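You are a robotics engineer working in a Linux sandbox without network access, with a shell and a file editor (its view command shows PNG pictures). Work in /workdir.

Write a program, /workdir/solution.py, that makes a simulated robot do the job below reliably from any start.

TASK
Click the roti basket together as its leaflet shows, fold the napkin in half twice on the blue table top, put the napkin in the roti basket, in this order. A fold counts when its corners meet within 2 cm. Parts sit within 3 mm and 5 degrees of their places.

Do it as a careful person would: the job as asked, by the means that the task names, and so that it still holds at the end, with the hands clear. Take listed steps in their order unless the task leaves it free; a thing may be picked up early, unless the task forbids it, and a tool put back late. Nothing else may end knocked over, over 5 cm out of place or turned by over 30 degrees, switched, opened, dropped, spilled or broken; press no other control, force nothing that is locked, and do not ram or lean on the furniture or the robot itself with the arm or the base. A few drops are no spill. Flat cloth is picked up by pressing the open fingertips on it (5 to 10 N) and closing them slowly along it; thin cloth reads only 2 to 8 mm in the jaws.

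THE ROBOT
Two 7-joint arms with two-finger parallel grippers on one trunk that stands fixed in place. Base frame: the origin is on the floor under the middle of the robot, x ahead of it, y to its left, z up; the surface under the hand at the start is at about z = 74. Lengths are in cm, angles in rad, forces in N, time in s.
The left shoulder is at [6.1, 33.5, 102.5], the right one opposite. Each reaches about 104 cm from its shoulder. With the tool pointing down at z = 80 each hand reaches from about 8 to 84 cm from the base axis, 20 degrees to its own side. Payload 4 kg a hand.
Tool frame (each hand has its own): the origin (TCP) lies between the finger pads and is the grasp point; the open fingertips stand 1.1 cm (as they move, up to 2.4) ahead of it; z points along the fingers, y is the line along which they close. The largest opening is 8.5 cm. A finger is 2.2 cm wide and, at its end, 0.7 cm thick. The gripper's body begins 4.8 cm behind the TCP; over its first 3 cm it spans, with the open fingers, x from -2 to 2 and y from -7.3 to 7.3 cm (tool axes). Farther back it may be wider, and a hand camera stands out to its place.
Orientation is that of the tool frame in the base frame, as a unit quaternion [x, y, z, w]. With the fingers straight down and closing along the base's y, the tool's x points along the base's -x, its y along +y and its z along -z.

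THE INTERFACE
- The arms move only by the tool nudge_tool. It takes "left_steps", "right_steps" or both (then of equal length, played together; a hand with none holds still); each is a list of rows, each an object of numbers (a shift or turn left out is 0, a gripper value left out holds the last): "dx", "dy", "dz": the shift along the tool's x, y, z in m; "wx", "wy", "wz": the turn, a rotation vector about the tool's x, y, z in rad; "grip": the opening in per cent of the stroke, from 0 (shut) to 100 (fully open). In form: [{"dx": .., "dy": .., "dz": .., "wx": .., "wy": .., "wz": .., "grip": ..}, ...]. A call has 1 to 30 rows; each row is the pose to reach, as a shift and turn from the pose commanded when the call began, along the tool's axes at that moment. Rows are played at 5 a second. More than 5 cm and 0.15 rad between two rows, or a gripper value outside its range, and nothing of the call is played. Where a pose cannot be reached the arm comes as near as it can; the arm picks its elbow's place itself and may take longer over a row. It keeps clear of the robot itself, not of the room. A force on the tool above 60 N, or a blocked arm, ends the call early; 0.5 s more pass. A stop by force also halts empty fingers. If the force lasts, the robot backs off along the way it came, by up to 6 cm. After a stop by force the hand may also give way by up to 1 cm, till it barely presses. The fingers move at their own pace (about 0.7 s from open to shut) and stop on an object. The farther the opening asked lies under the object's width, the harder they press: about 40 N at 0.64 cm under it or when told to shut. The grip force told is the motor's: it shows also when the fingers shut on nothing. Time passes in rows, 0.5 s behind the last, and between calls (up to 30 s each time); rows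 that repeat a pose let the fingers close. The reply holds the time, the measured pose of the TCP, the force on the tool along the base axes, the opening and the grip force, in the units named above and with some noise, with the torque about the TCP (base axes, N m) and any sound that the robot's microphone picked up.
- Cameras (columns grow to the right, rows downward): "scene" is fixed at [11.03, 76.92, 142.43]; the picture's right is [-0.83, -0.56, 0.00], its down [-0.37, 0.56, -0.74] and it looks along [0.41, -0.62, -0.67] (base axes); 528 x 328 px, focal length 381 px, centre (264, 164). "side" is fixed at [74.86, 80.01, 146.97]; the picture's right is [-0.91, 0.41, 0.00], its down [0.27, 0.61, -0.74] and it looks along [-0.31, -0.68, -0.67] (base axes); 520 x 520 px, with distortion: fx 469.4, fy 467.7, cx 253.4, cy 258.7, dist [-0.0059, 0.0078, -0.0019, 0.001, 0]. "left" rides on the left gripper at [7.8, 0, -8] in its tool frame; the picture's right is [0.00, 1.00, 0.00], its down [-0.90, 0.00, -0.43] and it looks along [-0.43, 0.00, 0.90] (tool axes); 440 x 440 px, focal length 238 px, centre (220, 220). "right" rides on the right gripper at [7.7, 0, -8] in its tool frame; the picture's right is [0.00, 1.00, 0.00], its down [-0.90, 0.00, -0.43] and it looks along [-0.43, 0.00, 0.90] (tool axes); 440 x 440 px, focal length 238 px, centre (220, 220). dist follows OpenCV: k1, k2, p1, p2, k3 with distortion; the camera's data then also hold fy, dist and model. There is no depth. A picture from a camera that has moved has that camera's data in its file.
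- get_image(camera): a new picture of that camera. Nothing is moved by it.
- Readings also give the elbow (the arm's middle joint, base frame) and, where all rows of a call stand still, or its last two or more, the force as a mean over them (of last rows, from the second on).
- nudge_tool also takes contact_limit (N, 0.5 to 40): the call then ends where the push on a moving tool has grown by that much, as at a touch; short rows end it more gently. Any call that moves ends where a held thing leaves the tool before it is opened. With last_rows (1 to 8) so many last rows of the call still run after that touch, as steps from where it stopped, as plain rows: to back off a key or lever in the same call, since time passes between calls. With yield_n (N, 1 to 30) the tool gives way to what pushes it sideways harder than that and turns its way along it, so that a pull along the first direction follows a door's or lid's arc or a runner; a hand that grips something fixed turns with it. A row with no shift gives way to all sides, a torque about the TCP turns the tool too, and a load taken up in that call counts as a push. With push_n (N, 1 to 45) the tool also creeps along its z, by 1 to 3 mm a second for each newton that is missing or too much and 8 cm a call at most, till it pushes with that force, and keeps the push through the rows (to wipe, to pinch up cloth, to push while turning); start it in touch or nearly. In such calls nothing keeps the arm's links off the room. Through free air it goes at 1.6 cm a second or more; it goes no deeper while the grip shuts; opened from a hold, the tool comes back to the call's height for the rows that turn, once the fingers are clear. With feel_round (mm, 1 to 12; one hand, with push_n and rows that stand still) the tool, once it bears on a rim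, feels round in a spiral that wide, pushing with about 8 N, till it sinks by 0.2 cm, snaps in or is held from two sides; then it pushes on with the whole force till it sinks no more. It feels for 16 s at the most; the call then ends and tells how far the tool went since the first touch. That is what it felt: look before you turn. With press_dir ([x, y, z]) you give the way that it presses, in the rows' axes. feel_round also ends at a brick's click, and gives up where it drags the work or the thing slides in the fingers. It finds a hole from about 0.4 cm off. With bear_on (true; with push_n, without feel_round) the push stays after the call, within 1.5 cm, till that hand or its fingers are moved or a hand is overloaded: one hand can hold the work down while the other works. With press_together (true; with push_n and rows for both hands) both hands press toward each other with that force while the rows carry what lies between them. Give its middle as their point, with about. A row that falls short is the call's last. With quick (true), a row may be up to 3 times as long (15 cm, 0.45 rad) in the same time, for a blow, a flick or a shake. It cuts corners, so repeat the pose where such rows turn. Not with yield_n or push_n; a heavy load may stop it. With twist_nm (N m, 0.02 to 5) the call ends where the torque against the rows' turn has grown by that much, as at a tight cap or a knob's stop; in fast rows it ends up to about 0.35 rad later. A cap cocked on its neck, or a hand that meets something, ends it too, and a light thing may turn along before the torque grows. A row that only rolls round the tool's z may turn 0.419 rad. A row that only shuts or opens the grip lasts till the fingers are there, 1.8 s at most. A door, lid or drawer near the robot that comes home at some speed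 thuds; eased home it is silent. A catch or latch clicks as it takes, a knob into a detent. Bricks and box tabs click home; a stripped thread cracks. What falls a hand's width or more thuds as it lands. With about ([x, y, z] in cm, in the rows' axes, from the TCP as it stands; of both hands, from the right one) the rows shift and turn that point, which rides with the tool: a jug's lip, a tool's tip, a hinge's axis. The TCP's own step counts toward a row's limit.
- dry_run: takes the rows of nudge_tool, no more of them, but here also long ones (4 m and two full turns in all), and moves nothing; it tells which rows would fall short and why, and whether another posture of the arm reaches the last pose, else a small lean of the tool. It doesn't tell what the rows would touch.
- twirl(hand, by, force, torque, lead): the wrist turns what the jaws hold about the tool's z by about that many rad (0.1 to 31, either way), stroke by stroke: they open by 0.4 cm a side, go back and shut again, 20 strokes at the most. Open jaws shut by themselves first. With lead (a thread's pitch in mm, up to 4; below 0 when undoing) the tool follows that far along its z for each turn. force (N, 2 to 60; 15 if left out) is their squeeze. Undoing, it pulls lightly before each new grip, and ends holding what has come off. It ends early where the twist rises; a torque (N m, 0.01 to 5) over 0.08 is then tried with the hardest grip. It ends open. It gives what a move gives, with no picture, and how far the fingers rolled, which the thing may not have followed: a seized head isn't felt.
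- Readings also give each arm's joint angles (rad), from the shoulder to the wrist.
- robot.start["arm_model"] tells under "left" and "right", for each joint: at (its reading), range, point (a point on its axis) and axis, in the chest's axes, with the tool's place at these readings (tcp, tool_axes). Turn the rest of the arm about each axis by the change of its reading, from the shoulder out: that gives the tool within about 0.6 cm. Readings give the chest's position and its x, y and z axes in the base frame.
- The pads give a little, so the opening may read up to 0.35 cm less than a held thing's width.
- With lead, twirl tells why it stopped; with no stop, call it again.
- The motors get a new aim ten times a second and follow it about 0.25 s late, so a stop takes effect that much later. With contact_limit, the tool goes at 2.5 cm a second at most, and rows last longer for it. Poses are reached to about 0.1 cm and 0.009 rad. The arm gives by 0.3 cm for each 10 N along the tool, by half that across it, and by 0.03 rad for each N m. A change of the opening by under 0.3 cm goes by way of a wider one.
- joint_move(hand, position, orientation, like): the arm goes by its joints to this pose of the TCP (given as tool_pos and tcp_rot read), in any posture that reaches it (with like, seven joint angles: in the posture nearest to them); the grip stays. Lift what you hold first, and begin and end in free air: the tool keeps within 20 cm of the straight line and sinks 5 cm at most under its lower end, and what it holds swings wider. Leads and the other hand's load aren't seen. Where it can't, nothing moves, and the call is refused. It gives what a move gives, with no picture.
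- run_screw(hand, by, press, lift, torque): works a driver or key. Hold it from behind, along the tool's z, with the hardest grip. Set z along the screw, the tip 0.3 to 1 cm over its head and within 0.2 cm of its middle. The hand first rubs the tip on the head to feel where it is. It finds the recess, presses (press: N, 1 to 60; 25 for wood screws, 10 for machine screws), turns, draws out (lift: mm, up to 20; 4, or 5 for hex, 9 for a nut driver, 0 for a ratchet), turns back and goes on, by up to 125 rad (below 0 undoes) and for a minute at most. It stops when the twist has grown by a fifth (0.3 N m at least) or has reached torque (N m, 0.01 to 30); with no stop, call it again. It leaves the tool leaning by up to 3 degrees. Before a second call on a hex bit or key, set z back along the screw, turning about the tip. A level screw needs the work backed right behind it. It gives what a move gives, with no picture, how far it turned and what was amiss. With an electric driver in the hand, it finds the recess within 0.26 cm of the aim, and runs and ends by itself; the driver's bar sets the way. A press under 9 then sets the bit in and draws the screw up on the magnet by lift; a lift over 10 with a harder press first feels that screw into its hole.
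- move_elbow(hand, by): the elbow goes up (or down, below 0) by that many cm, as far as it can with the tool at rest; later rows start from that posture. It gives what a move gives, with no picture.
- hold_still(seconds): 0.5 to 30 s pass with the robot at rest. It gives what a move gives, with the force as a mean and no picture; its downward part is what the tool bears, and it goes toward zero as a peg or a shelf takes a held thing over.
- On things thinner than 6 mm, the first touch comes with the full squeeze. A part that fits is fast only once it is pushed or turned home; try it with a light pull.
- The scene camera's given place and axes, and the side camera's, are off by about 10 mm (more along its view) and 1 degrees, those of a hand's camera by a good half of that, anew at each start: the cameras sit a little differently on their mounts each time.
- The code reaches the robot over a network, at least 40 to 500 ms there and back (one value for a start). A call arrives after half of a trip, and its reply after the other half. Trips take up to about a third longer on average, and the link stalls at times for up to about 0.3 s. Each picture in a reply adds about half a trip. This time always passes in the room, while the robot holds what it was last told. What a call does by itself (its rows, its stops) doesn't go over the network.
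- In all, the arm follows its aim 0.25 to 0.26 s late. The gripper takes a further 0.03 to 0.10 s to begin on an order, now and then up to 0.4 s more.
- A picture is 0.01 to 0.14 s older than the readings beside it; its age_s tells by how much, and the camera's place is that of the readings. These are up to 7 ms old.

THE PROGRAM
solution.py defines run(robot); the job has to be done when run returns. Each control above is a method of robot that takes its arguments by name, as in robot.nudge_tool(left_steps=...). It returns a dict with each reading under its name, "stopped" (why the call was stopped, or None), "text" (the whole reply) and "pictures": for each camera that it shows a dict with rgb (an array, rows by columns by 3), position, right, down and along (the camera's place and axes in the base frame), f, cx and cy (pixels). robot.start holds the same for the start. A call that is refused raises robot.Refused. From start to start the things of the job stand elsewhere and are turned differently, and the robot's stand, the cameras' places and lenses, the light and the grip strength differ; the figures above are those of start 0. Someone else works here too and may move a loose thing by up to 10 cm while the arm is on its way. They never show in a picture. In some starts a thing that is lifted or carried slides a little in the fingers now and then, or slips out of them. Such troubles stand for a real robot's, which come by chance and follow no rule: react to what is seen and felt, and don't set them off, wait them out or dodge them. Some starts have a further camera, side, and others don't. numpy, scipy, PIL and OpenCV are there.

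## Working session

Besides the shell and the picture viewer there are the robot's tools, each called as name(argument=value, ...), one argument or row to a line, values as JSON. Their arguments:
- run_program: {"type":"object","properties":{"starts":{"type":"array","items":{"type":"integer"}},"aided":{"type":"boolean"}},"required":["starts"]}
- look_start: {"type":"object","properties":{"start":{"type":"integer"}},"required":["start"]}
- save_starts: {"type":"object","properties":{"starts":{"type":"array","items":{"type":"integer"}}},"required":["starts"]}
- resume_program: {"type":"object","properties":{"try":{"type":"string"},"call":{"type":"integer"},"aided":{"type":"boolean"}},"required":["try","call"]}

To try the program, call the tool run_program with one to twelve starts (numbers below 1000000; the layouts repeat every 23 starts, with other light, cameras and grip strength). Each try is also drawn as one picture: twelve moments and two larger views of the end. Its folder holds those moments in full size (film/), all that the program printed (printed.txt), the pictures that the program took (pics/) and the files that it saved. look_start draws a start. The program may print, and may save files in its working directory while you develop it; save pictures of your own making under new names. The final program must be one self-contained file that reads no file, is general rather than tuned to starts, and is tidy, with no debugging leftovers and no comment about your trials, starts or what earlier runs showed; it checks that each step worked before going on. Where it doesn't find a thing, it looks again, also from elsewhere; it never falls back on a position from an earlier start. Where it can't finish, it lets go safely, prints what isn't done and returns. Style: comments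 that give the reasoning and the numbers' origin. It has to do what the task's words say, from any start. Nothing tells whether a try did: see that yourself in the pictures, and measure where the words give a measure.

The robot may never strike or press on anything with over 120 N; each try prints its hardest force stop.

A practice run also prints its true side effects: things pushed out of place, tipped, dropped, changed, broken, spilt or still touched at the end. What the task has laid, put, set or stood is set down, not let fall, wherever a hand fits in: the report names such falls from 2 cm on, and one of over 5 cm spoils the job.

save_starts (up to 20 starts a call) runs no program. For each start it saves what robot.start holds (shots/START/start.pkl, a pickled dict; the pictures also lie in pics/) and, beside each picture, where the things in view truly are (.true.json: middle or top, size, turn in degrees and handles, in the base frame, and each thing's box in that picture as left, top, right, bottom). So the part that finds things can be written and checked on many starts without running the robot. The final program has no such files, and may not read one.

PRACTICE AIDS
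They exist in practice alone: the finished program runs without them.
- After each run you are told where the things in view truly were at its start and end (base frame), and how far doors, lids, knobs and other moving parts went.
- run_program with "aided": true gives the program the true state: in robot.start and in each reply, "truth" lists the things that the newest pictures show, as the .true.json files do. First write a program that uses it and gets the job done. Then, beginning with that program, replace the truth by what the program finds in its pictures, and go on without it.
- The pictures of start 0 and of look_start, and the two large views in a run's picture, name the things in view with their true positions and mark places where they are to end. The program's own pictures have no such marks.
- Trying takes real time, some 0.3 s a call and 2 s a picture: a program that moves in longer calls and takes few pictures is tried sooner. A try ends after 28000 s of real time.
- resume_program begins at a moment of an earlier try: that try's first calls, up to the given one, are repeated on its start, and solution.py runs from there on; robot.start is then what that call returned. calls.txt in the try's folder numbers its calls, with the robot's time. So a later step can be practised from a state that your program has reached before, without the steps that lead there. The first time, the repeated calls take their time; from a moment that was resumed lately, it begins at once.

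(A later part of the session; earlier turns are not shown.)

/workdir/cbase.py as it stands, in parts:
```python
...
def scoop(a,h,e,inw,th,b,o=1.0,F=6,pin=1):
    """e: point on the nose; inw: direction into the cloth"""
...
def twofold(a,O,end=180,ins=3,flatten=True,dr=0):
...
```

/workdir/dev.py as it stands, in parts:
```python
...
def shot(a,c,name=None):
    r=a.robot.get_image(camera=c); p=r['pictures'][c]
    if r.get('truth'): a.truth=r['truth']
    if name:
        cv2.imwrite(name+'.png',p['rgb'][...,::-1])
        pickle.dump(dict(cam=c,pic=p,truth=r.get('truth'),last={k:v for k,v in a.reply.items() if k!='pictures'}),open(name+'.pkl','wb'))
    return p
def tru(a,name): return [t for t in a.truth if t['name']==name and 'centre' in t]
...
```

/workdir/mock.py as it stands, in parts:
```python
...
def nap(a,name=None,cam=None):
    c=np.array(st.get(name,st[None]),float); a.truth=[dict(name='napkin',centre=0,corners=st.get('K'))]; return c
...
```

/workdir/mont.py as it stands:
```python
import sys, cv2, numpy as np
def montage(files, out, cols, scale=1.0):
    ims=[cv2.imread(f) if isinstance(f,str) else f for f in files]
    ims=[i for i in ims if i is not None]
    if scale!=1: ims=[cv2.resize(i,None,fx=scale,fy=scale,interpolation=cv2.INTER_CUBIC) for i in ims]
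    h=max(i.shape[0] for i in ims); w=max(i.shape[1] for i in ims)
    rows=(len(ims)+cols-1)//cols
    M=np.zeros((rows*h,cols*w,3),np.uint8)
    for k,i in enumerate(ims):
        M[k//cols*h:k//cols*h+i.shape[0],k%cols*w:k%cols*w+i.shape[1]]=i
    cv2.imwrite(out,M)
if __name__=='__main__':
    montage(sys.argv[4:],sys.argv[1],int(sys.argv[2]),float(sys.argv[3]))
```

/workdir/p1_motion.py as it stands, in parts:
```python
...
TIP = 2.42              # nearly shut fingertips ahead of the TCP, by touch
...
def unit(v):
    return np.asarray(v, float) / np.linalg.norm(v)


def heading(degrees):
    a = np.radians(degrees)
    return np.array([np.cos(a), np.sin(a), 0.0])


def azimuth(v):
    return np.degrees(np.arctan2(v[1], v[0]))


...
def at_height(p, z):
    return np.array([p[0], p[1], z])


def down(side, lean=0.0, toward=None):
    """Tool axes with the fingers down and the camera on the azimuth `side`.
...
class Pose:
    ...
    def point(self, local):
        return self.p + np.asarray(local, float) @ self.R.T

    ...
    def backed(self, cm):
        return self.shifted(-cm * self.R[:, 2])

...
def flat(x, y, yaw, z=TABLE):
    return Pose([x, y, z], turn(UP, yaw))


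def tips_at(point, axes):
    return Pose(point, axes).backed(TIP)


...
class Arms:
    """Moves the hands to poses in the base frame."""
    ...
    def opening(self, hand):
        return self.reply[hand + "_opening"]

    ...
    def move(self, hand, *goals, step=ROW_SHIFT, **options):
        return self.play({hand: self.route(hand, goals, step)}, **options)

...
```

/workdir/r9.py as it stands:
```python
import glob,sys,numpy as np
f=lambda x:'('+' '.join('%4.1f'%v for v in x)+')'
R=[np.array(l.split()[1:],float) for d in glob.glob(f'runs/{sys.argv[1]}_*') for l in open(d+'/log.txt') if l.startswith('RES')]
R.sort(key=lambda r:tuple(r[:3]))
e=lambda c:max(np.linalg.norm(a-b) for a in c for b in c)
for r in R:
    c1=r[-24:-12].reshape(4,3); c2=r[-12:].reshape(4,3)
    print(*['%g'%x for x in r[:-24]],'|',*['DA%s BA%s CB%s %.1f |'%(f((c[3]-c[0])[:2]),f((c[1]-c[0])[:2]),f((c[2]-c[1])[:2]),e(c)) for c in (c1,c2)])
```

View /workdir/v/a.png

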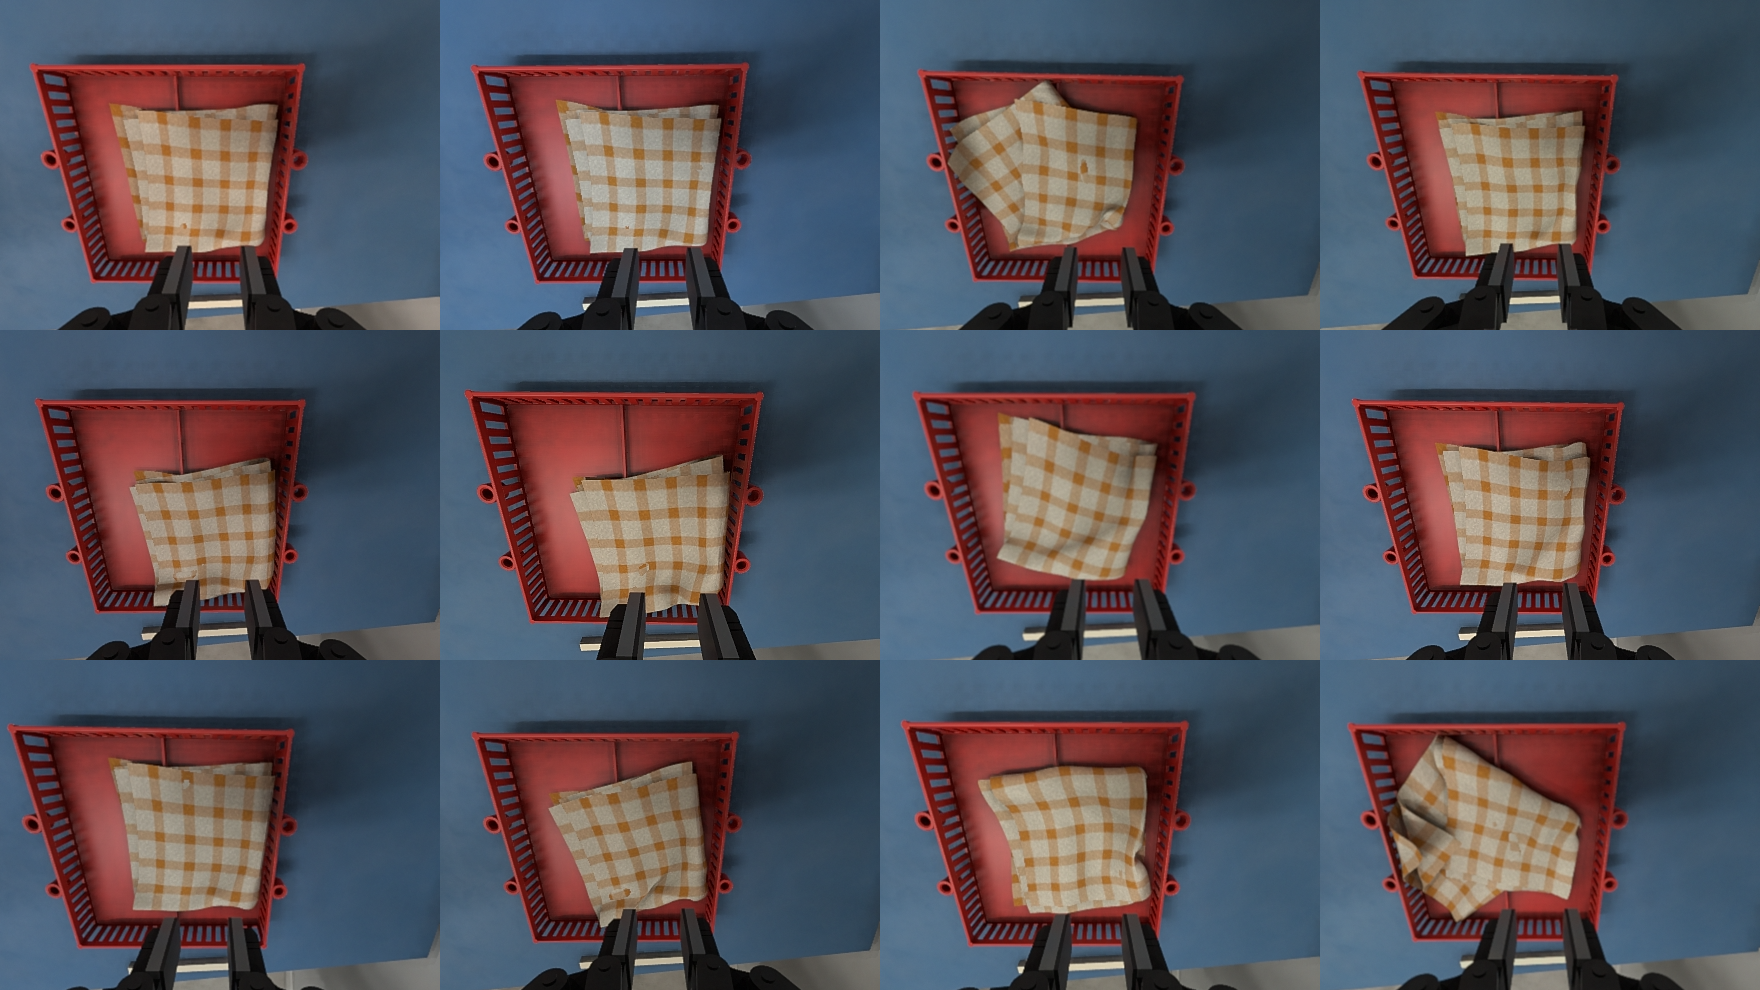

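```bash
cd /workdir; for r in 030 031; do for s in 5 28 51 74 97 120 143 166 189 212 235 258; do echo -n "$r $s "; grep -E '^f1' runs/${r}_start$s/log.txt | python -c "
import sys,re,numpy as np
l=sys.stdin.read(); c=np.array(eval(l[3:l.index(']]')+2])); print((c[3]-c[0]).round(1),(c[2]-c[1]).round(1),end=' ')"; grep pinched runs/${r}_start$s/log.txt | head -2 | sed -E 's/pinched (.) [0-9.]+ (\[[^]]*\]) F (\[[^]]*\]) op ([0-9.]+) ([0-9.]+).*/\1 \2 \4 \5/' | tr '\n' ' '; echo; done; done
python - <<'EOF'
import cv2
from mont import montage
montage([cv2.imread(f'runs/{r}/f1.png') for r in ('031_start51','031_start212','031_start5')],'v/a.png',3,1)
EOF
cat > c16.py <<'EOF'
def main(robot,k):
    a=Arms(robot); h='right'; O=np.array([39,8,74.]); corner=k<8; lead=(-0.5,2)[k%2]; back=(0,-30)[k//2%2]
    u,d,c4=twofold(a,O,end=179)
    K=np.array(tru(a,'napkin')[0]['corners']); nose=np.sort((K-O)@u)[:2].mean(); print('K',K.tolist(),nose)
    O=O+nose*u+d*((c4[0]-O)@d+12.6)
    e,inw,th,b=(O+1.0*d+0.3*u,unit(u-d),10,4.2) if corner else (O-5.5*d,u,10,3.5)
    P=scoop(a,h,e,inw,th,b); op=a.opening(h)
    c5=nap(a,'pin3'); print('RES',1,corner*1,op,k,*c4.ravel(),*c5.ravel())
    t0=P.point([0,0,TIP]); L=np.mean((c5-t0)@inw); print('L',L)
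    G=lambda p,z,way,th=0:tips_at(at_height(p,74+z),down(way-90,th,way))
    w0=azimuth(inw); Bk=flat(50.5,-26.1,-97); w1=83-45*corner; H=L+7
    a.move(h,*[G(t0+inw*s,z,w0) for s,z in ((-1,3),(2,10),(L*0.5,L),(L*0.5,H))],step=1.5); c6=nap(a,'hang3')
    s0=(11 if corner else 7)+lead*0.3; q=lambda s:Bk.p+heading(w1)*s
    a.move(h,G(q(s0),H,w1),step=2); a.move(h,G(q(s0+0.5),L+3,w1),step=1.2); c7=nap(a,'rim3'); print('RES',2,corner*1,op,k,*c6.ravel(),*c7.ravel(),*[] ); print('Z',c6[:,2],c7[:,2])
    end=G(q(s0-L+1-lead),2.3,w1,back)
    a.move(h,G(q(s0-1-lead*0.5),L-1,w1,back/4),G(q(s0-L/2-lead),L/2+1,w1,back/2),end,step=1.0); c8=nap(a,'laid3')
    a.move(h,end,end,grip=2.5); a.move(h,end.backed(3),G(q(-2),15,83),step=1); c9=nap(a,'f3'); shot(a,h,'f3r')
    print('RES',3,corner*1,lead,back,k,*c4.ravel(),*c9.ravel())
EOF
cat p1_motion.py dev.py cbase.py c16.py > solution.py; for k in 2 10; do python mock.py 5 $k "{None:[[36.2,22.2,74],[37.6,-8,74],[68,-7.3,74],[66.6,23,74]],'pr':[[51,23,74]]*4,'pin3':[[51,23,74]]*4,'K':[[36,8,74],[52,8,74],[52,23,74],[36,23,74]]}" | grep -v RES; done
```

```text
030 5 [-0.4 -0.4  0.1] [ 0.3 -0.3  0.1] l [51.74, 19.51, 76.53] 0.22 26.8 r [52.75, -4.58, 76.52] 0.2 21.9 
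030 28 [-0.4 -0.4  0.1] [ 0.2 -0.4  0.1] l [51.67, 19.47, 76.52] 0.18 23.2 r [52.69, -4.6, 76.5] 0.19 23.6 
030 51 [-0.1 -0.4  0.1] [ 0.4 -0.4  0.2] l [51.66, 20.97, 76.53] 0.2 21.0 r [52.86, -6.07, 76.52] 0.2 20.3 
030 74 [ 0.  -0.5  0.1] [ 0.3 -0.5  0.1] l [51.52, 21.01, 76.53] 0.18 41.9 r [52.76, -6.01, 76.54] 0.23 41.9 
030 97 [-0.5 -0.4  0.1] [ 0.3 -0.3  0.2] l [51.66, 19.53, 76.54] 0.23 35.2 r [52.69, -4.55, 76.52] 0.19 35.2 
030 120 [ 0.1 -0.7  0.1] [ 0.3 -0.6  0.1] l [51.67, 19.49, 76.53] 0.2 37.9 r [52.7, -4.62, 76.53] 0.21 37.6 
030 143 [-0.1 -0.5  0.1] [ 0.4 -0.4  0.2] l [51.62, 21.07, 76.54] 0.21 36.6 r [52.93, -6.06, 76.54] 0.19 36.9 
030 166 [ 0.  -0.6  0.1] [ 0.3 -0.6  0.2] l [51.54, 21.03, 76.53] 0.21 19.6 r [52.8, -6.09, 76.52] 0.2 21.3 
030 189 [-0.4 -0.5  0.1] [ 0.3 -0.3  0.2] l [51.81, 19.48, 76.5] 0.21 34.2 r [52.81, -4.6, 76.52] 0.21 33.9 
030 212 [-0.5 -0.4  0.1] [ 0.3 -0.3  0.2] l [51.67, 19.56, 76.51] 0.22 35.8 r [52.75, -4.58, 76.52] 0.17 35.4 
030 235 [-0.1 -0.4  0.1] [ 0.6 -0.3  0.1] l [51.53, 21.04, 76.53] 0.2 37.0 r [52.87, -6.09, 76.55] 0.22 34.9 
030 258 [-0.1 -0.4  0.1] [ 0.5 -0.4  0.2] l [51.53, 21.12, 76.53] 0.2 26.5 r [52.79, -6.08, 76.53] 0.2 24.2 
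031 5 [-0.4 -0.4  0.1] [ 0.3 -0.2  0.2] l [51.76, 19.51, 76.52] 0.21 32.1 r [52.73, -4.56, 76.51] 0.21 31.8 
031 28 [-0.6 -0.4  0.1] [ 0.3 -0.3  0.2] l [51.72, 19.57, 76.51] 0.22 13.1 r [52.77, -4.63, 76.5] 0.2 12.8 
031 51 [ 2.2 -0.4  0. ] [ 2.4 -0.4  0.1] l [51.76, 19.48, 76.53] 0.2 21.0 r [52.78, -4.51, 76.51] 0.2 20.3 
031 74 [-0.3 -0.5  0.1] [ 0.4 -0.2  0.2] l [51.69, 19.51, 76.51] 0.23 41.6 r [52.75, -4.46, 76.52] 0.15 42.2 
031 97 [-0.4 -0.4  0.1] [ 0.3 -0.3  0.2] l [51.69, 19.59, 76.49] 0.22 34.6 r [52.72, -4.46, 76.5] 0.22 35.3 
031 120 [-0.6 -0.4  0.1] [ 0.3 -0.4  0.2] l [51.75, 19.58, 76.52] 0.2 21.9 r [52.74, -4.66, 76.53] 0.2 18.1 
031 143 [-0.5 -0.4  0.1] [ 0.3 -0.3  0.2] l [51.75, 19.55, 76.52] 0.2 36.7 r [52.81, -4.56, 76.51] 0.18 36.9 
031 166 [-0.3 -0.4  0.1] [ 0.6 -0.2  0.2] l [51.71, 19.52, 76.53] 0.22 44.0 r [52.8, -4.54, 76.5] 0.16 43.8 
031 189 [-0.2 -0.6  0.1] [ 0.3 -0.4  0.1] l [51.79, 19.45, 76.5] 0.22 33.7 r [52.83, -4.53, 76.52] 0.2 33.7 
031 212 [-0.2 -0.7  0.1] [ 1.  -0.6  0.1] l [51.68, 19.52, 76.53] 0.23 15.1 r [52.64, -4.53, 76.53] 0.22 15.0 
031 235 [-0.5 -0.3  0.1] [ 0.4 -0.3  0.2] l [51.68, 19.58, 76.51] 0.21 43.6 r [52.74, -4.63, 76.51] 0.18 43.4 
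031 258 [-0.5 -0.4  0.1] [ 0.4 -0.3  0.1] l [51.64, 19.58, 76.51] 0.19 24.1 r [52.75, -4.57, 76.53] 0.2 34.1 
K [[36, 8, 74], [52, 8, 74], [52, 23, 74], [36, 23, 74]] -0.23115752945465567
L 15.57094654370166
Z [74. 74. 74. 74.] [74. 74. 74. 74.]
K [[36, 8, 74], [52, 8, 74], [52, 23, 74], [36, 23, 74]] -0.23115752945465567
L 11.160340743056352
Z [74. 74. 74. 74.] [74. 74. 74. 74.]
```

View /workdir/v/a.png

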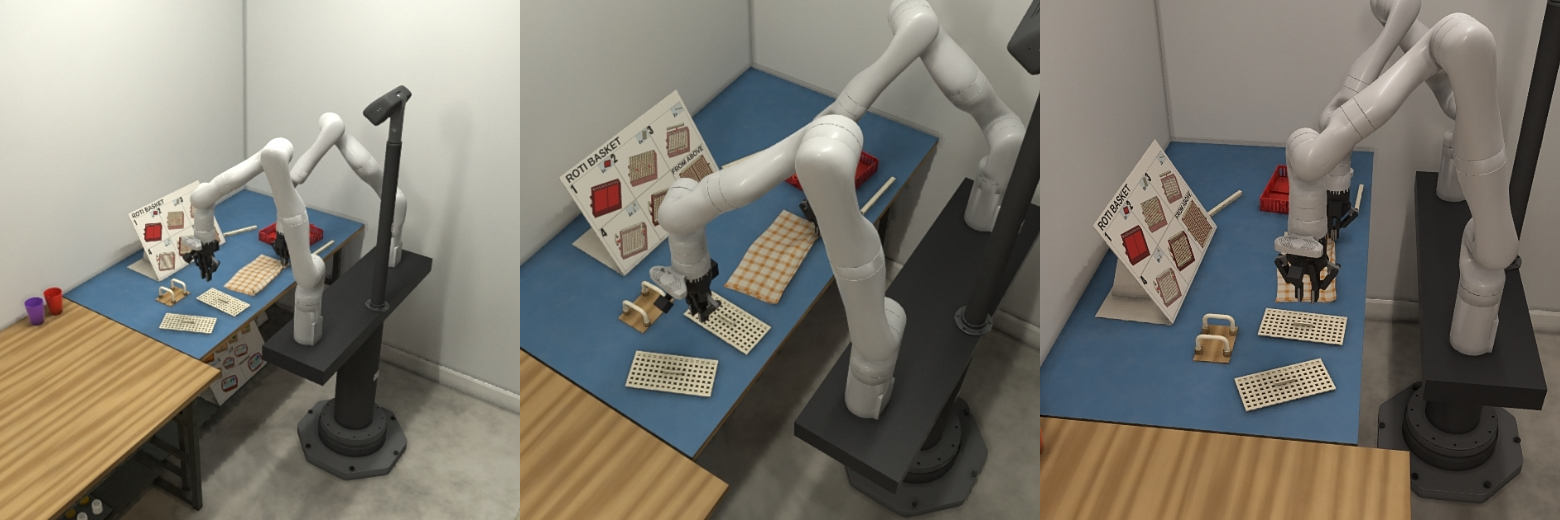

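run_program(
  starts=[5,28,51,74,97,120,143,166,189,212,235,258],
  aided=true,
)

```text
start 5: the program ran to its end; ended at 111 s after 46 calls; force stops 0; side effects: none; picture: runs/032_start5/film.png
truly, at the start (base frame, cm): roti basket middle [50.5, -26.1, 76.2], turned -97.0 degrees; steam grid middle [44.1, 32.6, 74.8], turned -93.0 degrees; steam grid middle [46.0, 51.4, 74.8], turned 115.0 degrees; basket handle middle [63.0, 43.8, 77.2], turned -90.0 degrees; rim trim middle [33.7, -25.5, 74.6], turned -94.0 degrees; basket handle middle [63.0, 36.8, 77.2], turned -90.0 degrees; rim trim middle [73.1, -18.4, 74.6], turned 63.0 degrees; napkin middle [52.6, 7.2, 74.0], its own corners [[36.2, 22.2, 74.1], [37.6, -8.0, 74.1], [68.0, -7.3, 74.2], [66.6, 23.0, 74.1]], 100% lying open; blue table top top [65.0, 3.3, 74.0], turned -90.0 degrees; roti basket top [50.5, -26.1, 75.2], turned -97.0 degrees; roti basket leaflet middle [83.1, 13.9, 87.3], turned -92.0 degrees
truly, at the end (base frame, cm): roti basket middle [50.5, -26.1, 76.2], turned -97.0 degrees; steam grid middle [44.1, 32.6, 74.8], turned -93.0 degrees; steam grid middle [46.0, 51.4, 74.8], turned 115.0 degrees; basket handle middle [63.0, 43.8, 77.2], turned -90.0 degrees; rim trim middle [33.7, -25.5, 74.6], turned -94.0 degrees; basket handle middle [63.0, 36.8, 77.2], turned -90.0 degrees; rim trim middle [73.1, -18.4, 74.6], turned 63.0 degrees; napkin middle [52.4, -24.8, 75.6], its own corners [[50.5, -25.9, 74.5], [59.9, -18.3, 75.0], [56.1, -18.1, 74.5], [56.5, -21.2, 76.4]], 25% lying open; blue table top top [65.0, 3.3, 74.0], turned -90.0 degrees; roti basket top [50.5, -26.1, 75.2], turned -97.0 degrees

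start 28: the program ran to its end; ended at 119 s after 46 calls; force stops 0; side effects: none; picture: runs/032_start28/film.png
truly, at the start (base frame, cm): roti basket middle [50.5, -26.1, 76.2], turned -97.0 degrees; steam grid middle [44.1, 32.6, 74.8], turned -93.0 degrees; steam grid middle [46.0, 51.4, 74.8], turned 115.0 degrees; basket handle middle [63.0, 43.8, 77.2], turned -90.0 degrees; rim trim middle [33.7, -25.5, 74.6], turned -94.0 degrees; basket handle middle [63.0, 36.8, 77.2], turned -90.0 degrees; rim trim middle [73.1, -18.4, 74.6], turned 63.0 degrees; napkin middle [52.6, 7.2, 74.0], its own corners [[36.2, 22.2, 74.1], [37.6, -8.0, 74.1], [68.0, -7.3, 74.2], [66.6, 23.0, 74.1]], 100% lying open; blue table top top [65.0, 3.3, 74.0], turned -90.0 degrees; roti basket top [50.5, -26.1, 75.2], turned -97.0 degrees
truly, at the end (base frame, cm): roti basket middle [50.5, -26.1, 76.2], turned -97.0 degrees; steam grid middle [44.1, 32.6, 74.8], turned -93.0 degrees; steam grid middle [46.0, 51.4, 74.8], turned 115.0 degrees; basket handle middle [63.0, 43.8, 77.2], turned -90.0 degrees; rim trim middle [33.7, -25.5, 74.6], turned -94.0 degrees; basket handle middle [63.0, 36.8, 77.2], turned -90.0 degrees; rim trim middle [73.1, -18.4, 74.6], turned 63.0 degrees; napkin middle [50.4, -26.0, 75.2], its own corners [[57.5, -18.9, 74.5], [57.4, -19.7, 75.0], [57.9, -18.8, 74.7], [57.4, -19.2, 74.6]], 26% lying open; blue table top top [65.0, 3.3, 74.0], turned -90.0 degrees; roti basket top [50.5, -26.1, 75.2], turned -97.0 degrees

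start 51: the program ran to its end; ended at 108 s after 46 calls; force stops 0; side effects: none; picture: runs/032_start51/film.png
truly, at the start (base frame, cm): roti basket middle [50.4, -26.1, 76.2], turned -97.0 degrees; steam grid middle [44.1, 32.6, 74.8], turned -93.0 degrees; steam grid middle [46.0, 51.3, 74.8], turned 115.0 degrees; basket handle middle [63.0, 43.7, 77.2], turned -90.0 degrees; rim trim middle [33.7, -25.5, 74.6], turned -94.0 degrees; basket handle middle [63.0, 36.8, 77.2], turned -90.0 degrees; rim trim middle [73.1, -18.4, 74.6], turned 63.0 degrees; napkin middle [52.6, 7.2, 74.0], its own corners [[36.3, 22.2, 74.1], [37.6, -8.1, 74.1], [68.0, -7.3, 74.2], [66.6, 22.9, 74.1]], 100% lying open; blue table top top [65.0, 3.3, 74.0], turned -90.0 degrees; roti basket top [50.4, -26.1, 75.2], turned -97.0 degrees; roti basket leaflet middle [83.1, 13.9, 87.3], turned -92.0 degrees
truly, at the end (base frame, cm): roti basket middle [50.4, -26.1, 76.2], turned -97.0 degrees; steam grid middle [44.1, 32.6, 74.8], turned -93.0 degrees; steam grid middle [46.0, 51.3, 74.8], turned 115.0 degrees; basket handle middle [63.0, 43.7, 77.2], turned -90.0 degrees; rim trim middle [33.7, -25.5, 74.6], turned -94.0 degrees; basket handle middle [63.0, 36.8, 77.2], turned -90.0 degrees; rim trim middle [73.1, -18.4, 74.6], turned 63.0 degrees; napkin middle [51.5, -25.9, 75.3], its own corners [[58.2, -18.8, 74.5], [60.2, -20.5, 74.9], [58.1, -18.5, 74.6], [57.8, -18.5, 74.5]], 26% lying open; blue table top top [65.0, 3.3, 74.0], turned -90.0 degrees; roti basket top [50.4, -26.1, 75.2], turned -97.0 degrees

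start 74: the program ran to its end; ended at 119 s after 46 calls; force stops 0; side effects: none; picture: runs/032_start74/film.png
truly, at the start (base frame, cm): roti basket middle [50.5, -26.1, 76.2], turned -97.0 degrees; steam grid middle [44.1, 32.6, 74.8], turned -93.0 degrees; steam grid middle [46.0, 51.4, 74.8], turned 115.0 degrees; basket handle middle [63.0, 43.8, 77.2], turned -90.0 degrees; rim trim middle [33.7, -25.5, 74.6], turned -94.0 degrees; basket handle middle [63.0, 36.8, 77.2], turned -90.0 degrees; rim trim middle [73.1, -18.4, 74.6], turned 63.0 degrees; napkin middle [52.6, 7.2, 74.0], its own corners [[36.2, 22.2, 74.1], [37.6, -8.0, 74.1], [68.0, -7.3, 74.2], [66.6, 23.0, 74.1]], 100% lying open; blue table top top [65.0, 3.3, 74.0], turned -90.0 degrees; roti basket top [50.5, -26.1, 75.2], turned -97.0 degrees; roti basket leaflet middle [83.1, 13.9, 87.3], turned -92.0 degrees
truly, at the end (base frame, cm): roti basket middle [50.5, -26.1, 76.2], turned -97.0 degrees; steam grid middle [44.1, 32.6, 74.8], turned -93.0 degrees; steam grid middle [46.0, 51.4, 74.8], turned 115.0 degrees; basket handle middle [63.0, 43.8, 77.2], turned -90.0 degrees; rim trim middle [33.7, -25.5, 74.6], turned -94.0 degrees; basket handle middle [63.0, 36.8, 77.2], turned -90.0 degrees; rim trim middle [73.1, -18.4, 74.6], turned 63.0 degrees; napkin middle [50.3, -26.4, 75.2], its own corners [[58.3, -20.1, 74.5], [58.6, -20.6, 74.9], [57.4, -19.4, 74.6], [57.5, -19.9, 74.6]], 26% lying open; blue table top top [65.0, 3.3, 74.0], turned -90.0 degrees; roti basket top [50.5, -26.1, 75.2], turned -97.0 degrees

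start 97: the program ran to its end; ended at 123 s after 46 calls; force stops 0; side effects: none; picture: runs/032_start97/film.png
truly, at the start (base frame, cm): roti basket middle [50.5, -26.1, 76.2], turned -97.0 degrees; steam grid middle [44.1, 32.6, 74.8], turned -93.0 degrees; steam grid middle [46.0, 51.4, 74.8], turned 115.0 degrees; basket handle middle [63.0, 43.8, 77.2], turned -90.0 degrees; rim trim middle [33.7, -25.5, 74.6], turned -94.0 degrees; basket handle middle [63.0, 36.8, 77.2], turned -90.0 degrees; rim trim middle [73.1, -18.4, 74.6], turned 63.0 degrees; napkin middle [52.6, 7.2, 74.0], its own corners [[36.2, 22.2, 74.1], [37.6, -8.0, 74.1], [68.0, -7.3, 74.2], [66.6, 23.0, 74.1]], 100% lying open; blue table top top [65.0, 3.3, 74.0], turned -90.0 degrees; roti basket top [50.5, -26.1, 75.2], turned -97.0 degrees; roti basket leaflet middle [83.1, 13.9, 87.3], turned -92.0 degrees
truly, at the end (base frame, cm): roti basket middle [50.5, -26.1, 76.2], turned -97.0 degrees; steam grid middle [44.1, 32.6, 74.8], turned -93.0 degrees; steam grid middle [46.0, 51.4, 74.8], turned 115.0 degrees; basket handle middle [63.0, 43.8, 77.2], turned -90.0 degrees; rim trim middle [33.7, -25.5, 74.6], turned -94.0 degrees; basket handle middle [63.0, 36.8, 77.2], turned -90.0 degrees; rim trim middle [73.1, -18.4, 74.6], turned 63.0 degrees; napkin middle [52.3, -26.0, 75.5], its own corners [[58.9, -20.6, 74.5], [60.3, -20.1, 75.0], [59.6, -20.0, 74.6], [59.0, -20.4, 74.5]], 24% lying open; blue table top top [65.0, 3.3, 74.0], turned -90.0 degrees; roti basket top [50.5, -26.1, 75.2], turned -97.0 degrees

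start 120: the program ran to its end; ended at 125 s after 46 calls; force stops 0; side effects: none; picture: runs/032_start120/film.png
truly, at the start (base frame, cm): roti basket middle [50.5, -26.1, 76.2], turned -97.0 degrees; steam grid middle [44.1, 32.6, 74.8], turned -93.0 degrees; steam grid middle [46.0, 51.4, 74.8], turned 115.0 degrees; basket handle middle [63.0, 43.8, 77.2], turned -90.0 degrees; rim trim middle [33.7, -25.5, 74.6], turned -94.0 degrees; basket handle middle [63.0, 36.8, 77.2], turned -90.0 degrees; rim trim middle [73.1, -18.4, 74.6], turned 63.0 degrees; napkin middle [52.6, 7.2, 74.0], its own corners [[36.2, 22.2, 74.1], [37.6, -8.0, 74.1], [68.0, -7.3, 74.2], [66.6, 23.0, 74.1]], 100% lying open; blue table top top [65.0, 3.3, 74.0], turned -90.0 degrees; roti basket top [50.5, -26.1, 75.2], turned -97.0 degrees; roti basket leaflet middle [83.1, 13.9, 87.3], turned -92.0 degrees
truly, at the end (base frame, cm): roti basket middle [50.5, -26.1, 76.2], turned -97.0 degrees; steam grid middle [44.1, 32.6, 74.8], turned -93.0 degrees; steam grid middle [46.0, 51.4, 74.8], turned 115.0 degrees; basket handle middle [63.0, 43.8, 77.2], turned -90.0 degrees; rim trim middle [33.7, -25.5, 74.6], turned -94.0 degrees; basket handle middle [63.0, 36.8, 77.2], turned -90.0 degrees; rim trim middle [73.1, -18.4, 74.6], turned 63.0 degrees; napkin middle [51.0, -26.4, 75.5], its own corners [[58.2, -20.8, 74.5], [58.9, -20.2, 74.9], [56.8, -18.1, 74.5], [58.5, -19.9, 74.8]], 26% lying open; blue table top top [65.0, 3.3, 74.0], turned -90.0 degrees; roti basket top [50.5, -26.1, 75.2], turned -97.0 degrees

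start 143: the program ran to its end; ended at 123 s after 46 calls; force stops 0; side effects: none; picture: runs/032_start143/film.png
truly, at the start (base frame, cm): roti basket middle [50.5, -26.1, 76.2], turned -97.0 degrees; steam grid middle [44.1, 32.6, 74.8], turned -93.0 degrees; steam grid middle [46.0, 51.4, 74.8], turned 115.0 degrees; basket handle middle [63.0, 43.8, 77.2], turned -90.0 degrees; rim trim middle [33.7, -25.5, 74.6], turned -94.0 degrees; basket handle middle [63.0, 36.8, 77.2], turned -90.0 degrees; rim trim middle [73.1, -18.4, 74.6], turned 63.0 degrees; napkin middle [52.6, 7.2, 74.0], its own corners [[36.2, 22.2, 74.1], [37.6, -8.0, 74.1], [68.0, -7.3, 74.2], [66.6, 23.0, 74.1]], 100% lying open; blue table top top [65.0, 3.3, 74.0], turned -90.0 degrees; roti basket top [50.5, -26.1, 75.2], turned -97.0 degrees; roti basket leaflet middle [83.1, 13.9, 87.3], turned -92.0 degrees
truly, at the end (base frame, cm): roti basket middle [50.5, -26.1, 76.2], turned -97.0 degrees; steam grid middle [44.1, 32.6, 74.8], turned -93.0 degrees; steam grid middle [46.0, 51.4, 74.8], turned 115.0 degrees; basket handle middle [63.0, 43.8, 77.2], turned -90.0 degrees; rim trim middle [33.7, -25.5, 74.6], turned -94.0 degrees; basket handle middle [63.0, 36.8, 77.2], turned -90.0 degrees; rim trim middle [73.1, -18.4, 74.6], turned 63.0 degrees; napkin middle [52.2, -25.4, 75.3], its own corners [[58.0, -18.2, 74.5], [60.2, -19.2, 74.8], [58.5, -17.8, 74.6], [58.8, -18.2, 74.5]], 26% lying open; blue table top top [65.0, 3.3, 74.0], turned -90.0 degrees; roti basket top [50.5, -26.1, 75.2], turned -97.0 degrees

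start 166: the program ran to its end; ended at 138 s after 46 calls; force stops 0; side effects: none; picture: runs/032_start166/film.png
truly, at the start (base frame, cm): roti basket middle [50.4, -26.1, 76.2], turned -97.0 degrees; steam grid middle [44.1, 32.6, 74.8], turned -93.0 degrees; steam grid middle [46.0, 51.3, 74.8], turned 115.0 degrees; basket handle middle [63.0, 43.7, 77.2], turned -90.0 degrees; rim trim middle [33.7, -25.5, 74.6], turned -94.0 degrees; basket handle middle [63.0, 36.8, 77.2], turned -90.0 degrees; rim trim middle [73.1, -18.4, 74.6], turned 63.0 degrees; napkin middle [52.6, 7.2, 74.0], its own corners [[36.3, 22.2, 74.1], [37.6, -8.1, 74.1], [68.0, -7.3, 74.2], [66.6, 22.9, 74.1]], 100% lying open; blue table top top [65.0, 3.3, 74.0], turned -90.0 degrees; roti basket top [50.4, -26.1, 75.2], turned -97.0 degrees; roti basket leaflet middle [83.1, 13.9, 87.3], turned -92.0 degrees
truly, at the end (base frame, cm): roti basket middle [50.4, -26.1, 76.2], turned -97.0 degrees; steam grid middle [44.1, 32.6, 74.8], turned -93.0 degrees; steam grid middle [46.0, 51.3, 74.8], turned 115.0 degrees; basket handle middle [63.0, 43.7, 77.2], turned -90.0 degrees; rim trim middle [33.7, -25.5, 74.6], turned -94.0 degrees; basket handle middle [63.0, 36.8, 77.2], turned -90.0 degrees; rim trim middle [73.1, -18.4, 74.6], turned 63.0 degrees; napkin middle [50.5, -25.7, 75.3], its own corners [[58.0, -19.6, 74.5], [58.2, -19.4, 74.9], [57.0, -18.3, 74.5], [58.0, -19.6, 74.6]], 25% lying open; blue table top top [65.0, 3.3, 74.0], turned -90.0 degrees; roti basket top [50.4, -26.1, 75.2], turned -97.0 degrees

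start 189: the program ran to its end; ended at 134 s after 45 calls; force stops 0; side effects: none; picture: runs/032_start189/film.png
truly, at the start (base frame, cm): roti basket middle [50.4, -26.1, 76.2], turned -97.0 degrees; steam grid middle [44.1, 32.6, 74.8], turned -93.0 degrees; steam grid middle [46.0, 51.3, 74.8], turned 115.0 degrees; basket handle middle [63.0, 43.7, 77.2], turned -90.0 degrees; rim trim middle [33.7, -25.5, 74.6], turned -94.0 degrees; basket handle middle [63.0, 36.8, 77.2], turned -90.0 degrees; rim trim middle [73.1, -18.4, 74.6], turned 63.0 degrees; napkin middle [52.6, 7.2, 74.0], its own corners [[36.3, 22.2, 74.1], [37.6, -8.1, 74.1], [68.0, -7.3, 74.2], [66.6, 22.9, 74.1]], 100% lying open; blue table top top [65.0, 3.3, 74.0], turned -90.0 degrees; roti basket top [50.4, -26.1, 75.2], turned -97.0 degrees
truly, at the end (base frame, cm): roti basket middle [50.4, -26.1, 76.2], turned -97.0 degrees; steam grid middle [44.1, 32.6, 74.8], turned -93.0 degrees; steam grid middle [46.0, 51.3, 74.8], turned 115.0 degrees; basket handle middle [63.0, 43.7, 77.2], turned -90.0 degrees; rim trim middle [33.7, -25.5, 74.6], turned -94.0 degrees; basket handle middle [63.0, 36.8, 77.2], turned -90.0 degrees; rim trim middle [73.1, -18.4, 74.6], turned 63.0 degrees; napkin middle [50.4, -25.5, 75.4], its own corners [[58.3, -22.8, 74.5], [57.3, -19.4, 74.7], [57.2, -18.3, 74.5], [57.9, -18.9, 74.5]], 26% lying open; blue table top top [65.0, 3.3, 74.0], turned -90.0 degrees; roti basket top [50.4, -26.1, 75.2], turned -97.0 degrees

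start 212: the program ran to its end; ended at 128 s after 45 calls; force stops 0; side effects: none; picture: runs/032_start212/film.png
truly, at the start (base frame, cm): roti basket middle [50.5, -26.1, 76.2], turned -97.0 degrees; steam grid middle [44.1, 32.6, 74.8], turned -93.0 degrees; steam grid middle [46.0, 51.4, 74.8], turned 115.0 degrees; basket handle middle [63.0, 43.8, 77.2], turned -90.0 degrees; rim trim middle [33.7, -25.5, 74.6], turned -94.0 degrees; basket handle middle [63.0, 36.8, 77.2], turned -90.0 degrees; rim trim middle [73.1, -18.4, 74.6], turned 63.0 degrees; napkin middle [52.6, 7.2, 74.0], its own corners [[36.2, 22.2, 74.1], [37.6, -8.0, 74.1], [68.0, -7.3, 74.2], [66.6, 23.0, 74.1]], 100% lying open; blue table top top [65.0, 3.3, 74.0], turned -90.0 degrees; roti basket top [50.5, -26.1, 75.2], turned -97.0 degrees; roti basket leaflet middle [83.1, 13.9, 87.3], turned -92.0 degrees
truly, at the end (base frame, cm): roti basket middle [50.5, -26.1, 76.2], turned -97.0 degrees; steam grid middle [44.1, 32.6, 74.8], turned -93.0 degrees; steam grid middle [46.0, 51.4, 74.8], turned 115.0 degrees; basket handle middle [63.0, 43.8, 77.2], turned -90.0 degrees; rim trim middle [33.7, -25.5, 74.6], turned -94.0 degrees; basket handle middle [63.0, 36.8, 77.2], turned -90.0 degrees; rim trim middle [73.1, -18.4, 74.6], turned 63.0 degrees; napkin middle [50.5, -27.1, 75.1], its own corners [[58.3, -21.8, 74.7], [58.0, -21.3, 76.4], [57.7, -20.3, 76.5], [57.7, -20.5, 76.3]], 26% lying open; blue table top top [65.0, 3.3, 74.0], turned -90.0 degrees; roti basket top [50.5, -26.1, 75.2], turned -97.0 degrees

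start 235: the program ran to its end; ended at 109 s after 45 calls; force stops 0; side effects: none; picture: runs/032_start235/film.png
truly, at the start (base frame, cm): roti basket middle [50.5, -26.1, 76.2], turned -97.0 degrees; steam grid middle [44.1, 32.6, 74.8], turned -93.0 degrees; steam grid middle [46.0, 51.4, 74.8], turned 115.0 degrees; basket handle middle [63.0, 43.8, 77.2], turned -90.0 degrees; rim trim middle [33.7, -25.5, 74.6], turned -94.0 degrees; basket handle middle [63.0, 36.8, 77.2], turned -90.0 degrees; rim trim middle [73.1, -18.4, 74.6], turned 63.0 degrees; napkin middle [52.6, 7.2, 74.0], its own corners [[36.2, 22.2, 74.1], [37.6, -8.0, 74.1], [68.0, -7.3, 74.2], [66.6, 23.0, 74.1]], 100% lying open; blue table top top [65.0, 3.3, 74.0], turned -90.0 degrees; roti basket top [50.5, -26.1, 75.2], turned -97.0 degrees
truly, at the end (base frame, cm): roti basket middle [50.5, -26.1, 76.2], turned -97.0 degrees; steam grid middle [44.1, 32.6, 74.8], turned -93.0 degrees; steam grid middle [46.0, 51.4, 74.8], turned 115.0 degrees; basket handle middle [63.0, 43.8, 77.2], turned -90.0 degrees; rim trim middle [33.7, -25.5, 74.6], turned -94.0 degrees; basket handle middle [63.0, 36.8, 77.2], turned -90.0 degrees; rim trim middle [73.1, -18.4, 74.6], turned 63.0 degrees; napkin middle [50.3, -26.1, 75.3], its own corners [[58.6, -21.3, 74.5], [57.6, -19.9, 74.8], [56.8, -18.9, 74.5], [58.0, -19.6, 74.5]], 27% lying open; blue table top top [65.0, 3.3, 74.0], turned -90.0 degrees; roti basket top [50.5, -26.1, 75.2], turned -97.0 degrees

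start 258: the program ran to its end; ended at 115 s after 45 calls; force stops 0; side effects: none; picture: runs/032_start258/film.png
truly, at the start (base frame, cm): roti basket middle [50.5, -26.1, 76.2], turned -97.0 degrees; steam grid middle [44.1, 32.6, 74.8], turned -93.0 degrees; steam grid middle [46.0, 51.4, 74.8], turned 115.0 degrees; basket handle middle [63.0, 43.8, 77.2], turned -90.0 degrees; rim trim middle [33.7, -25.5, 74.6], turned -94.0 degrees; basket handle middle [63.0, 36.8, 77.2], turned -90.0 degrees; rim trim middle [73.1, -18.4, 74.6], turned 63.0 degrees; napkin middle [52.6, 7.2, 74.0], its own corners [[36.2, 22.2, 74.1], [37.6, -8.0, 74.1], [68.0, -7.3, 74.2], [66.6, 23.0, 74.1]], 100% lying open; blue table top top [65.0, 3.3, 74.0], turned -90.0 degrees; roti basket top [50.5, -26.1, 75.2], turned -97.0 degrees; roti basket leaflet middle [83.1, 13.9, 87.3], turned -92.0 degrees
truly, at the end (base frame, cm): roti basket middle [50.5, -26.1, 76.2], turned -97.0 degrees; steam grid middle [44.1, 32.6, 74.8], turned -93.0 degrees; steam grid middle [46.0, 51.4, 74.8], turned 115.0 degrees; basket handle middle [63.0, 43.8, 77.2], turned -90.0 degrees; rim trim middle [33.7, -25.5, 74.6], turned -94.0 degrees; basket handle middle [63.0, 36.8, 77.2], turned -90.0 degrees; rim trim middle [73.1, -18.4, 74.6], turned 63.0 degrees; napkin middle [50.2, -27.8, 75.2], its own corners [[58.6, -21.1, 74.5], [57.4, -21.5, 74.9], [56.7, -20.2, 74.5], [57.9, -21.1, 74.6]], 27% lying open; blue table top top [65.0, 3.3, 74.0], turned -90.0 degrees; roti basket top [50.5, -26.1, 75.2], turned -97.0 degrees
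```

```bash
cd /workdir && python r9.py 032 | grep -v '^[01]' | cut -c1-140; grep -l Traceback runs/032*/log.txt; grep -h -E '^(Z|L)' runs/032*/log.txt | paste - -; python - <<'EOF'
import glob,cv2
from mont import montage
fs=sorted(glob.glob('runs/032*/f3r.png'),key=lambda f:int(f.split('start')[1].split('/')[0]))
montage([cv2.imread(f)[:330] for f in fs],'v/a.png',4,1)
EOF
```

```text
2 0 0.28 11 | DA(-1.3  2.2) BA(-0.7  4.4) CB(-1.0 -1.2) 5.3 | DA(-0.6  2.1) BA( 0.2  4.3) CB(-1.3 -0.7) 5.1 |
2 0 0.28 9 | DA(-0.8  2.7) BA(-1.0  3.6) CB(-0.2 -0.7) 4.9 | DA(-0.3  4.4) BA(-0.3  4.2) CB(-0.5  0.4) 6.3 |
2 0 0.31 8 | DA(-0.6  4.1) BA(-1.6  4.5) CB( 0.0 -0.2) 5.5 | DA( 0.4  4.4) BA(-0.5  5.0) CB(-0.1 -0.1) 5.7 |
2 0 0.42 10 | DA(-0.4  0.6) BA(-0.7  3.8) CB(-0.8 -1.1) 4.9 | DA(-0.4  0.9) BA(-0.1  4.0) CB(-1.3 -1.3) 4.9 |
2 1 0.25 5 | DA( 1.1  1.7) BA( 1.5  3.2) CB(-1.4 -0.3) 4.1 | DA( 1.4  1.5) BA( 2.1  2.9) CB(-1.7 -0.2) 4.1 |
2 1 0.28 3 | DA(-0.4  0.5) BA( 1.1  2.3) CB(-1.4 -1.1) 3.4 | DA( 0.1  0.9) BA( 2.3  2.9) CB(-2.0 -1.3) 4.4 |
2 1 0.28 0 | DA( 0.1  0.8) BA( 0.9  2.3) CB(-0.8 -1.1) 3.5 | DA(-0.3  0.4) BA( 1.5  2.5) CB(-1.9 -1.9) 3.9 |
2 1 0.32 6 | DA( 0.6  0.0) BA( 1.6  0.2) CB(-1.5  0.4) 2.4 | DA( 0.4 -0.2) BA( 1.5 -0.1) CB(-1.7  0.3) 2.4 |
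2 1 0.32 7 | DA( 0.0  0.2) BA( 0.8  1.4) CB(-1.1 -0.7) 2.6 | DA(-0.1  0.0) BA( 1.9  2.4) CB(-2.4 -2.1) 3.8 |
2 1 0.38 1 | DA( 0.6  0.2) BA( 0.9  0.9) CB(-0.7 -0.3) 2.8 | DA( 0.1 -0.1) BA( 2.0  2.2) CB(-2.3 -1.9) 4.2 |
2 1 0.4 4 | DA( 0.4  0.7) BA( 0.8  1.3) CB(-0.3 -0.5) 2.1 | DA( 0.6  0.9) BA( 1.0  1.8) CB(-0.3 -0.8) 2.5 |
2 1 0.84 2 | DA( 0.5  1.5) BA( 1.9  2.3) CB(-1.4 -0.7) 3.9 | DA( 0.6  1.1) BA( 3.0  3.2) CB(-2.3 -2.0) 5.5 |
3 0 -0.5 -30 10 | DA(-0.5 -0.4) BA(-0.2 -0.4) CB(-0.8  1.1) 1.4 | DA(-0.6  1.7) BA(-1.0  1.4) CB(-0.8  1.0) 3.0 |
3 0 -0.5 0 8 | DA(-0.7 -0.3) BA(-0.3 -0.4) CB(-0.3  0.8) 0.9 | DA(-0.4  3.9) BA(-1.0  3.4) CB(-0.1  1.1) 4.6 |
3 0 2 -30 11 | DA(-0.6 -0.3) BA( 0.1 -0.7) CB(-0.7  1.0) 1.2 | DA(-0.7  0.0) BA(-1.2 -0.4) CB(-0.7  1.3) 2.1 |
3 0 2 0 9 | DA(-0.6 -0.4) BA( 0.4 -0.5) CB(-0.6  1.0) 1.2 | DA(-0.6  1.3) BA(-0.3  0.5) CB(-0.3  1.0) 2.4 |
3 1 -0.5 -30 2 | DA(-0.5 -0.4) BA( 0.4 -0.9) CB(-0.4  0.9) 1.0 | DA(-0.4  0.3) BA( 2.0 -1.7) CB(-2.1  2.0) 3.1 |
3 1 -0.5 -30 6 | DA(-0.6 -0.4) BA(-0.3 -0.3) CB(-0.6  1.0) 1.2 | DA( 0.8  0.0) BA( 2.2 -1.0) CB(-1.7  1.4) 2.4 |
3 1 -0.5 0 4 | DA(-0.6 -0.4) BA( 0.5 -1.0) CB(-0.5  0.9) 1.3 | DA( 0.1  0.2) BA( 1.4  0.5) CB(-0.7  0.1) 1.6 |
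3 1 -0.5 0 0 | DA(-0.6 -0.4) BA( 0.2 -0.5) CB(-0.5  0.9) 1.0 | DA( 6.0  4.7) BA( 9.4  7.6) CB(-3.8  0.2) 12.1 |
3 1 2 0 1 | DA(-0.6 -0.4) BA(-0.2 -0.6) CB(-0.4  0.9) 1.0 | DA(-0.1 -0.3) BA(-0.1 -0.8) CB( 0.5  0.9) 1.1 |
3 1 2 -30 3 | DA(-0.5 -0.3) BA(-0.1 -0.6) CB(-0.3  0.9) 1.0 | DA(-0.8  0.2) BA( 0.3 -0.5) CB(-1.2  1.2) 1.7 |
3 1 2 0 5 | DA(-0.6 -0.4) BA(-0.1 -0.6) CB(-0.5  0.9) 1.0 | DA( 0.3  0.9) BA( 0.7  0.6) CB(-2.1  2.1) 3.0 |
3 1 2 -30 7 | DA(-0.8 -0.3) BA( 0.0 -0.5) CB(-0.3  0.8) 0.9 | DA( 0.0  0.0) BA( 0.2  0.2) CB(-1.2  1.1) 1.7 |
L 15.36377338159641	Z [79.  81.  80.2 79.5] [75.4 77.3 76.6 75.8]
L 14.897754804252312	Z [79.1 80.9 80.3 80.1] [75.5 77.4 76.8 76.5]
L 14.936563542399284	Z [78.8 80.9 80.1 79.9] [75.2 77.5 76.6 76.3]
L 11.81478469627806	Z [78.7 81.4 80.  80. ] [75.  77.7 76.3 76.3]
L 11.62104305607422	Z [77.9 81.1 79.7 79.5] [74.5 78.9 78.8 78.9]
L 11.905900883067488	Z [78.8 81.8 80.  79.9] [74.9 77.8 76.  76. ]
L 11.800026659106821	Z [78.5 81.4 79.7 79.4] [74.8 77.6 76.  75.8]
L 15.480605072795948	Z [78.9 81.4 80.2 79.8] [75.1 78.  76.4 76. ]
L 15.21638350854986	Z [79.  81.5 80.2 80.1] [75.4 78.  76.6 76.5]
L 15.619791324886156	Z [79.  81.5 80.3 80. ] [74.9 78.2 76.3 76. ]
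L 15.448311781028114	Z [78.9 81.2 80.2 79.9] [75.5 77.9 76.8 76.5]
L 15.31683181033194	Z [79.3 80.8 80.  80. ] [75.7 77.2 76.3 76.3]
```

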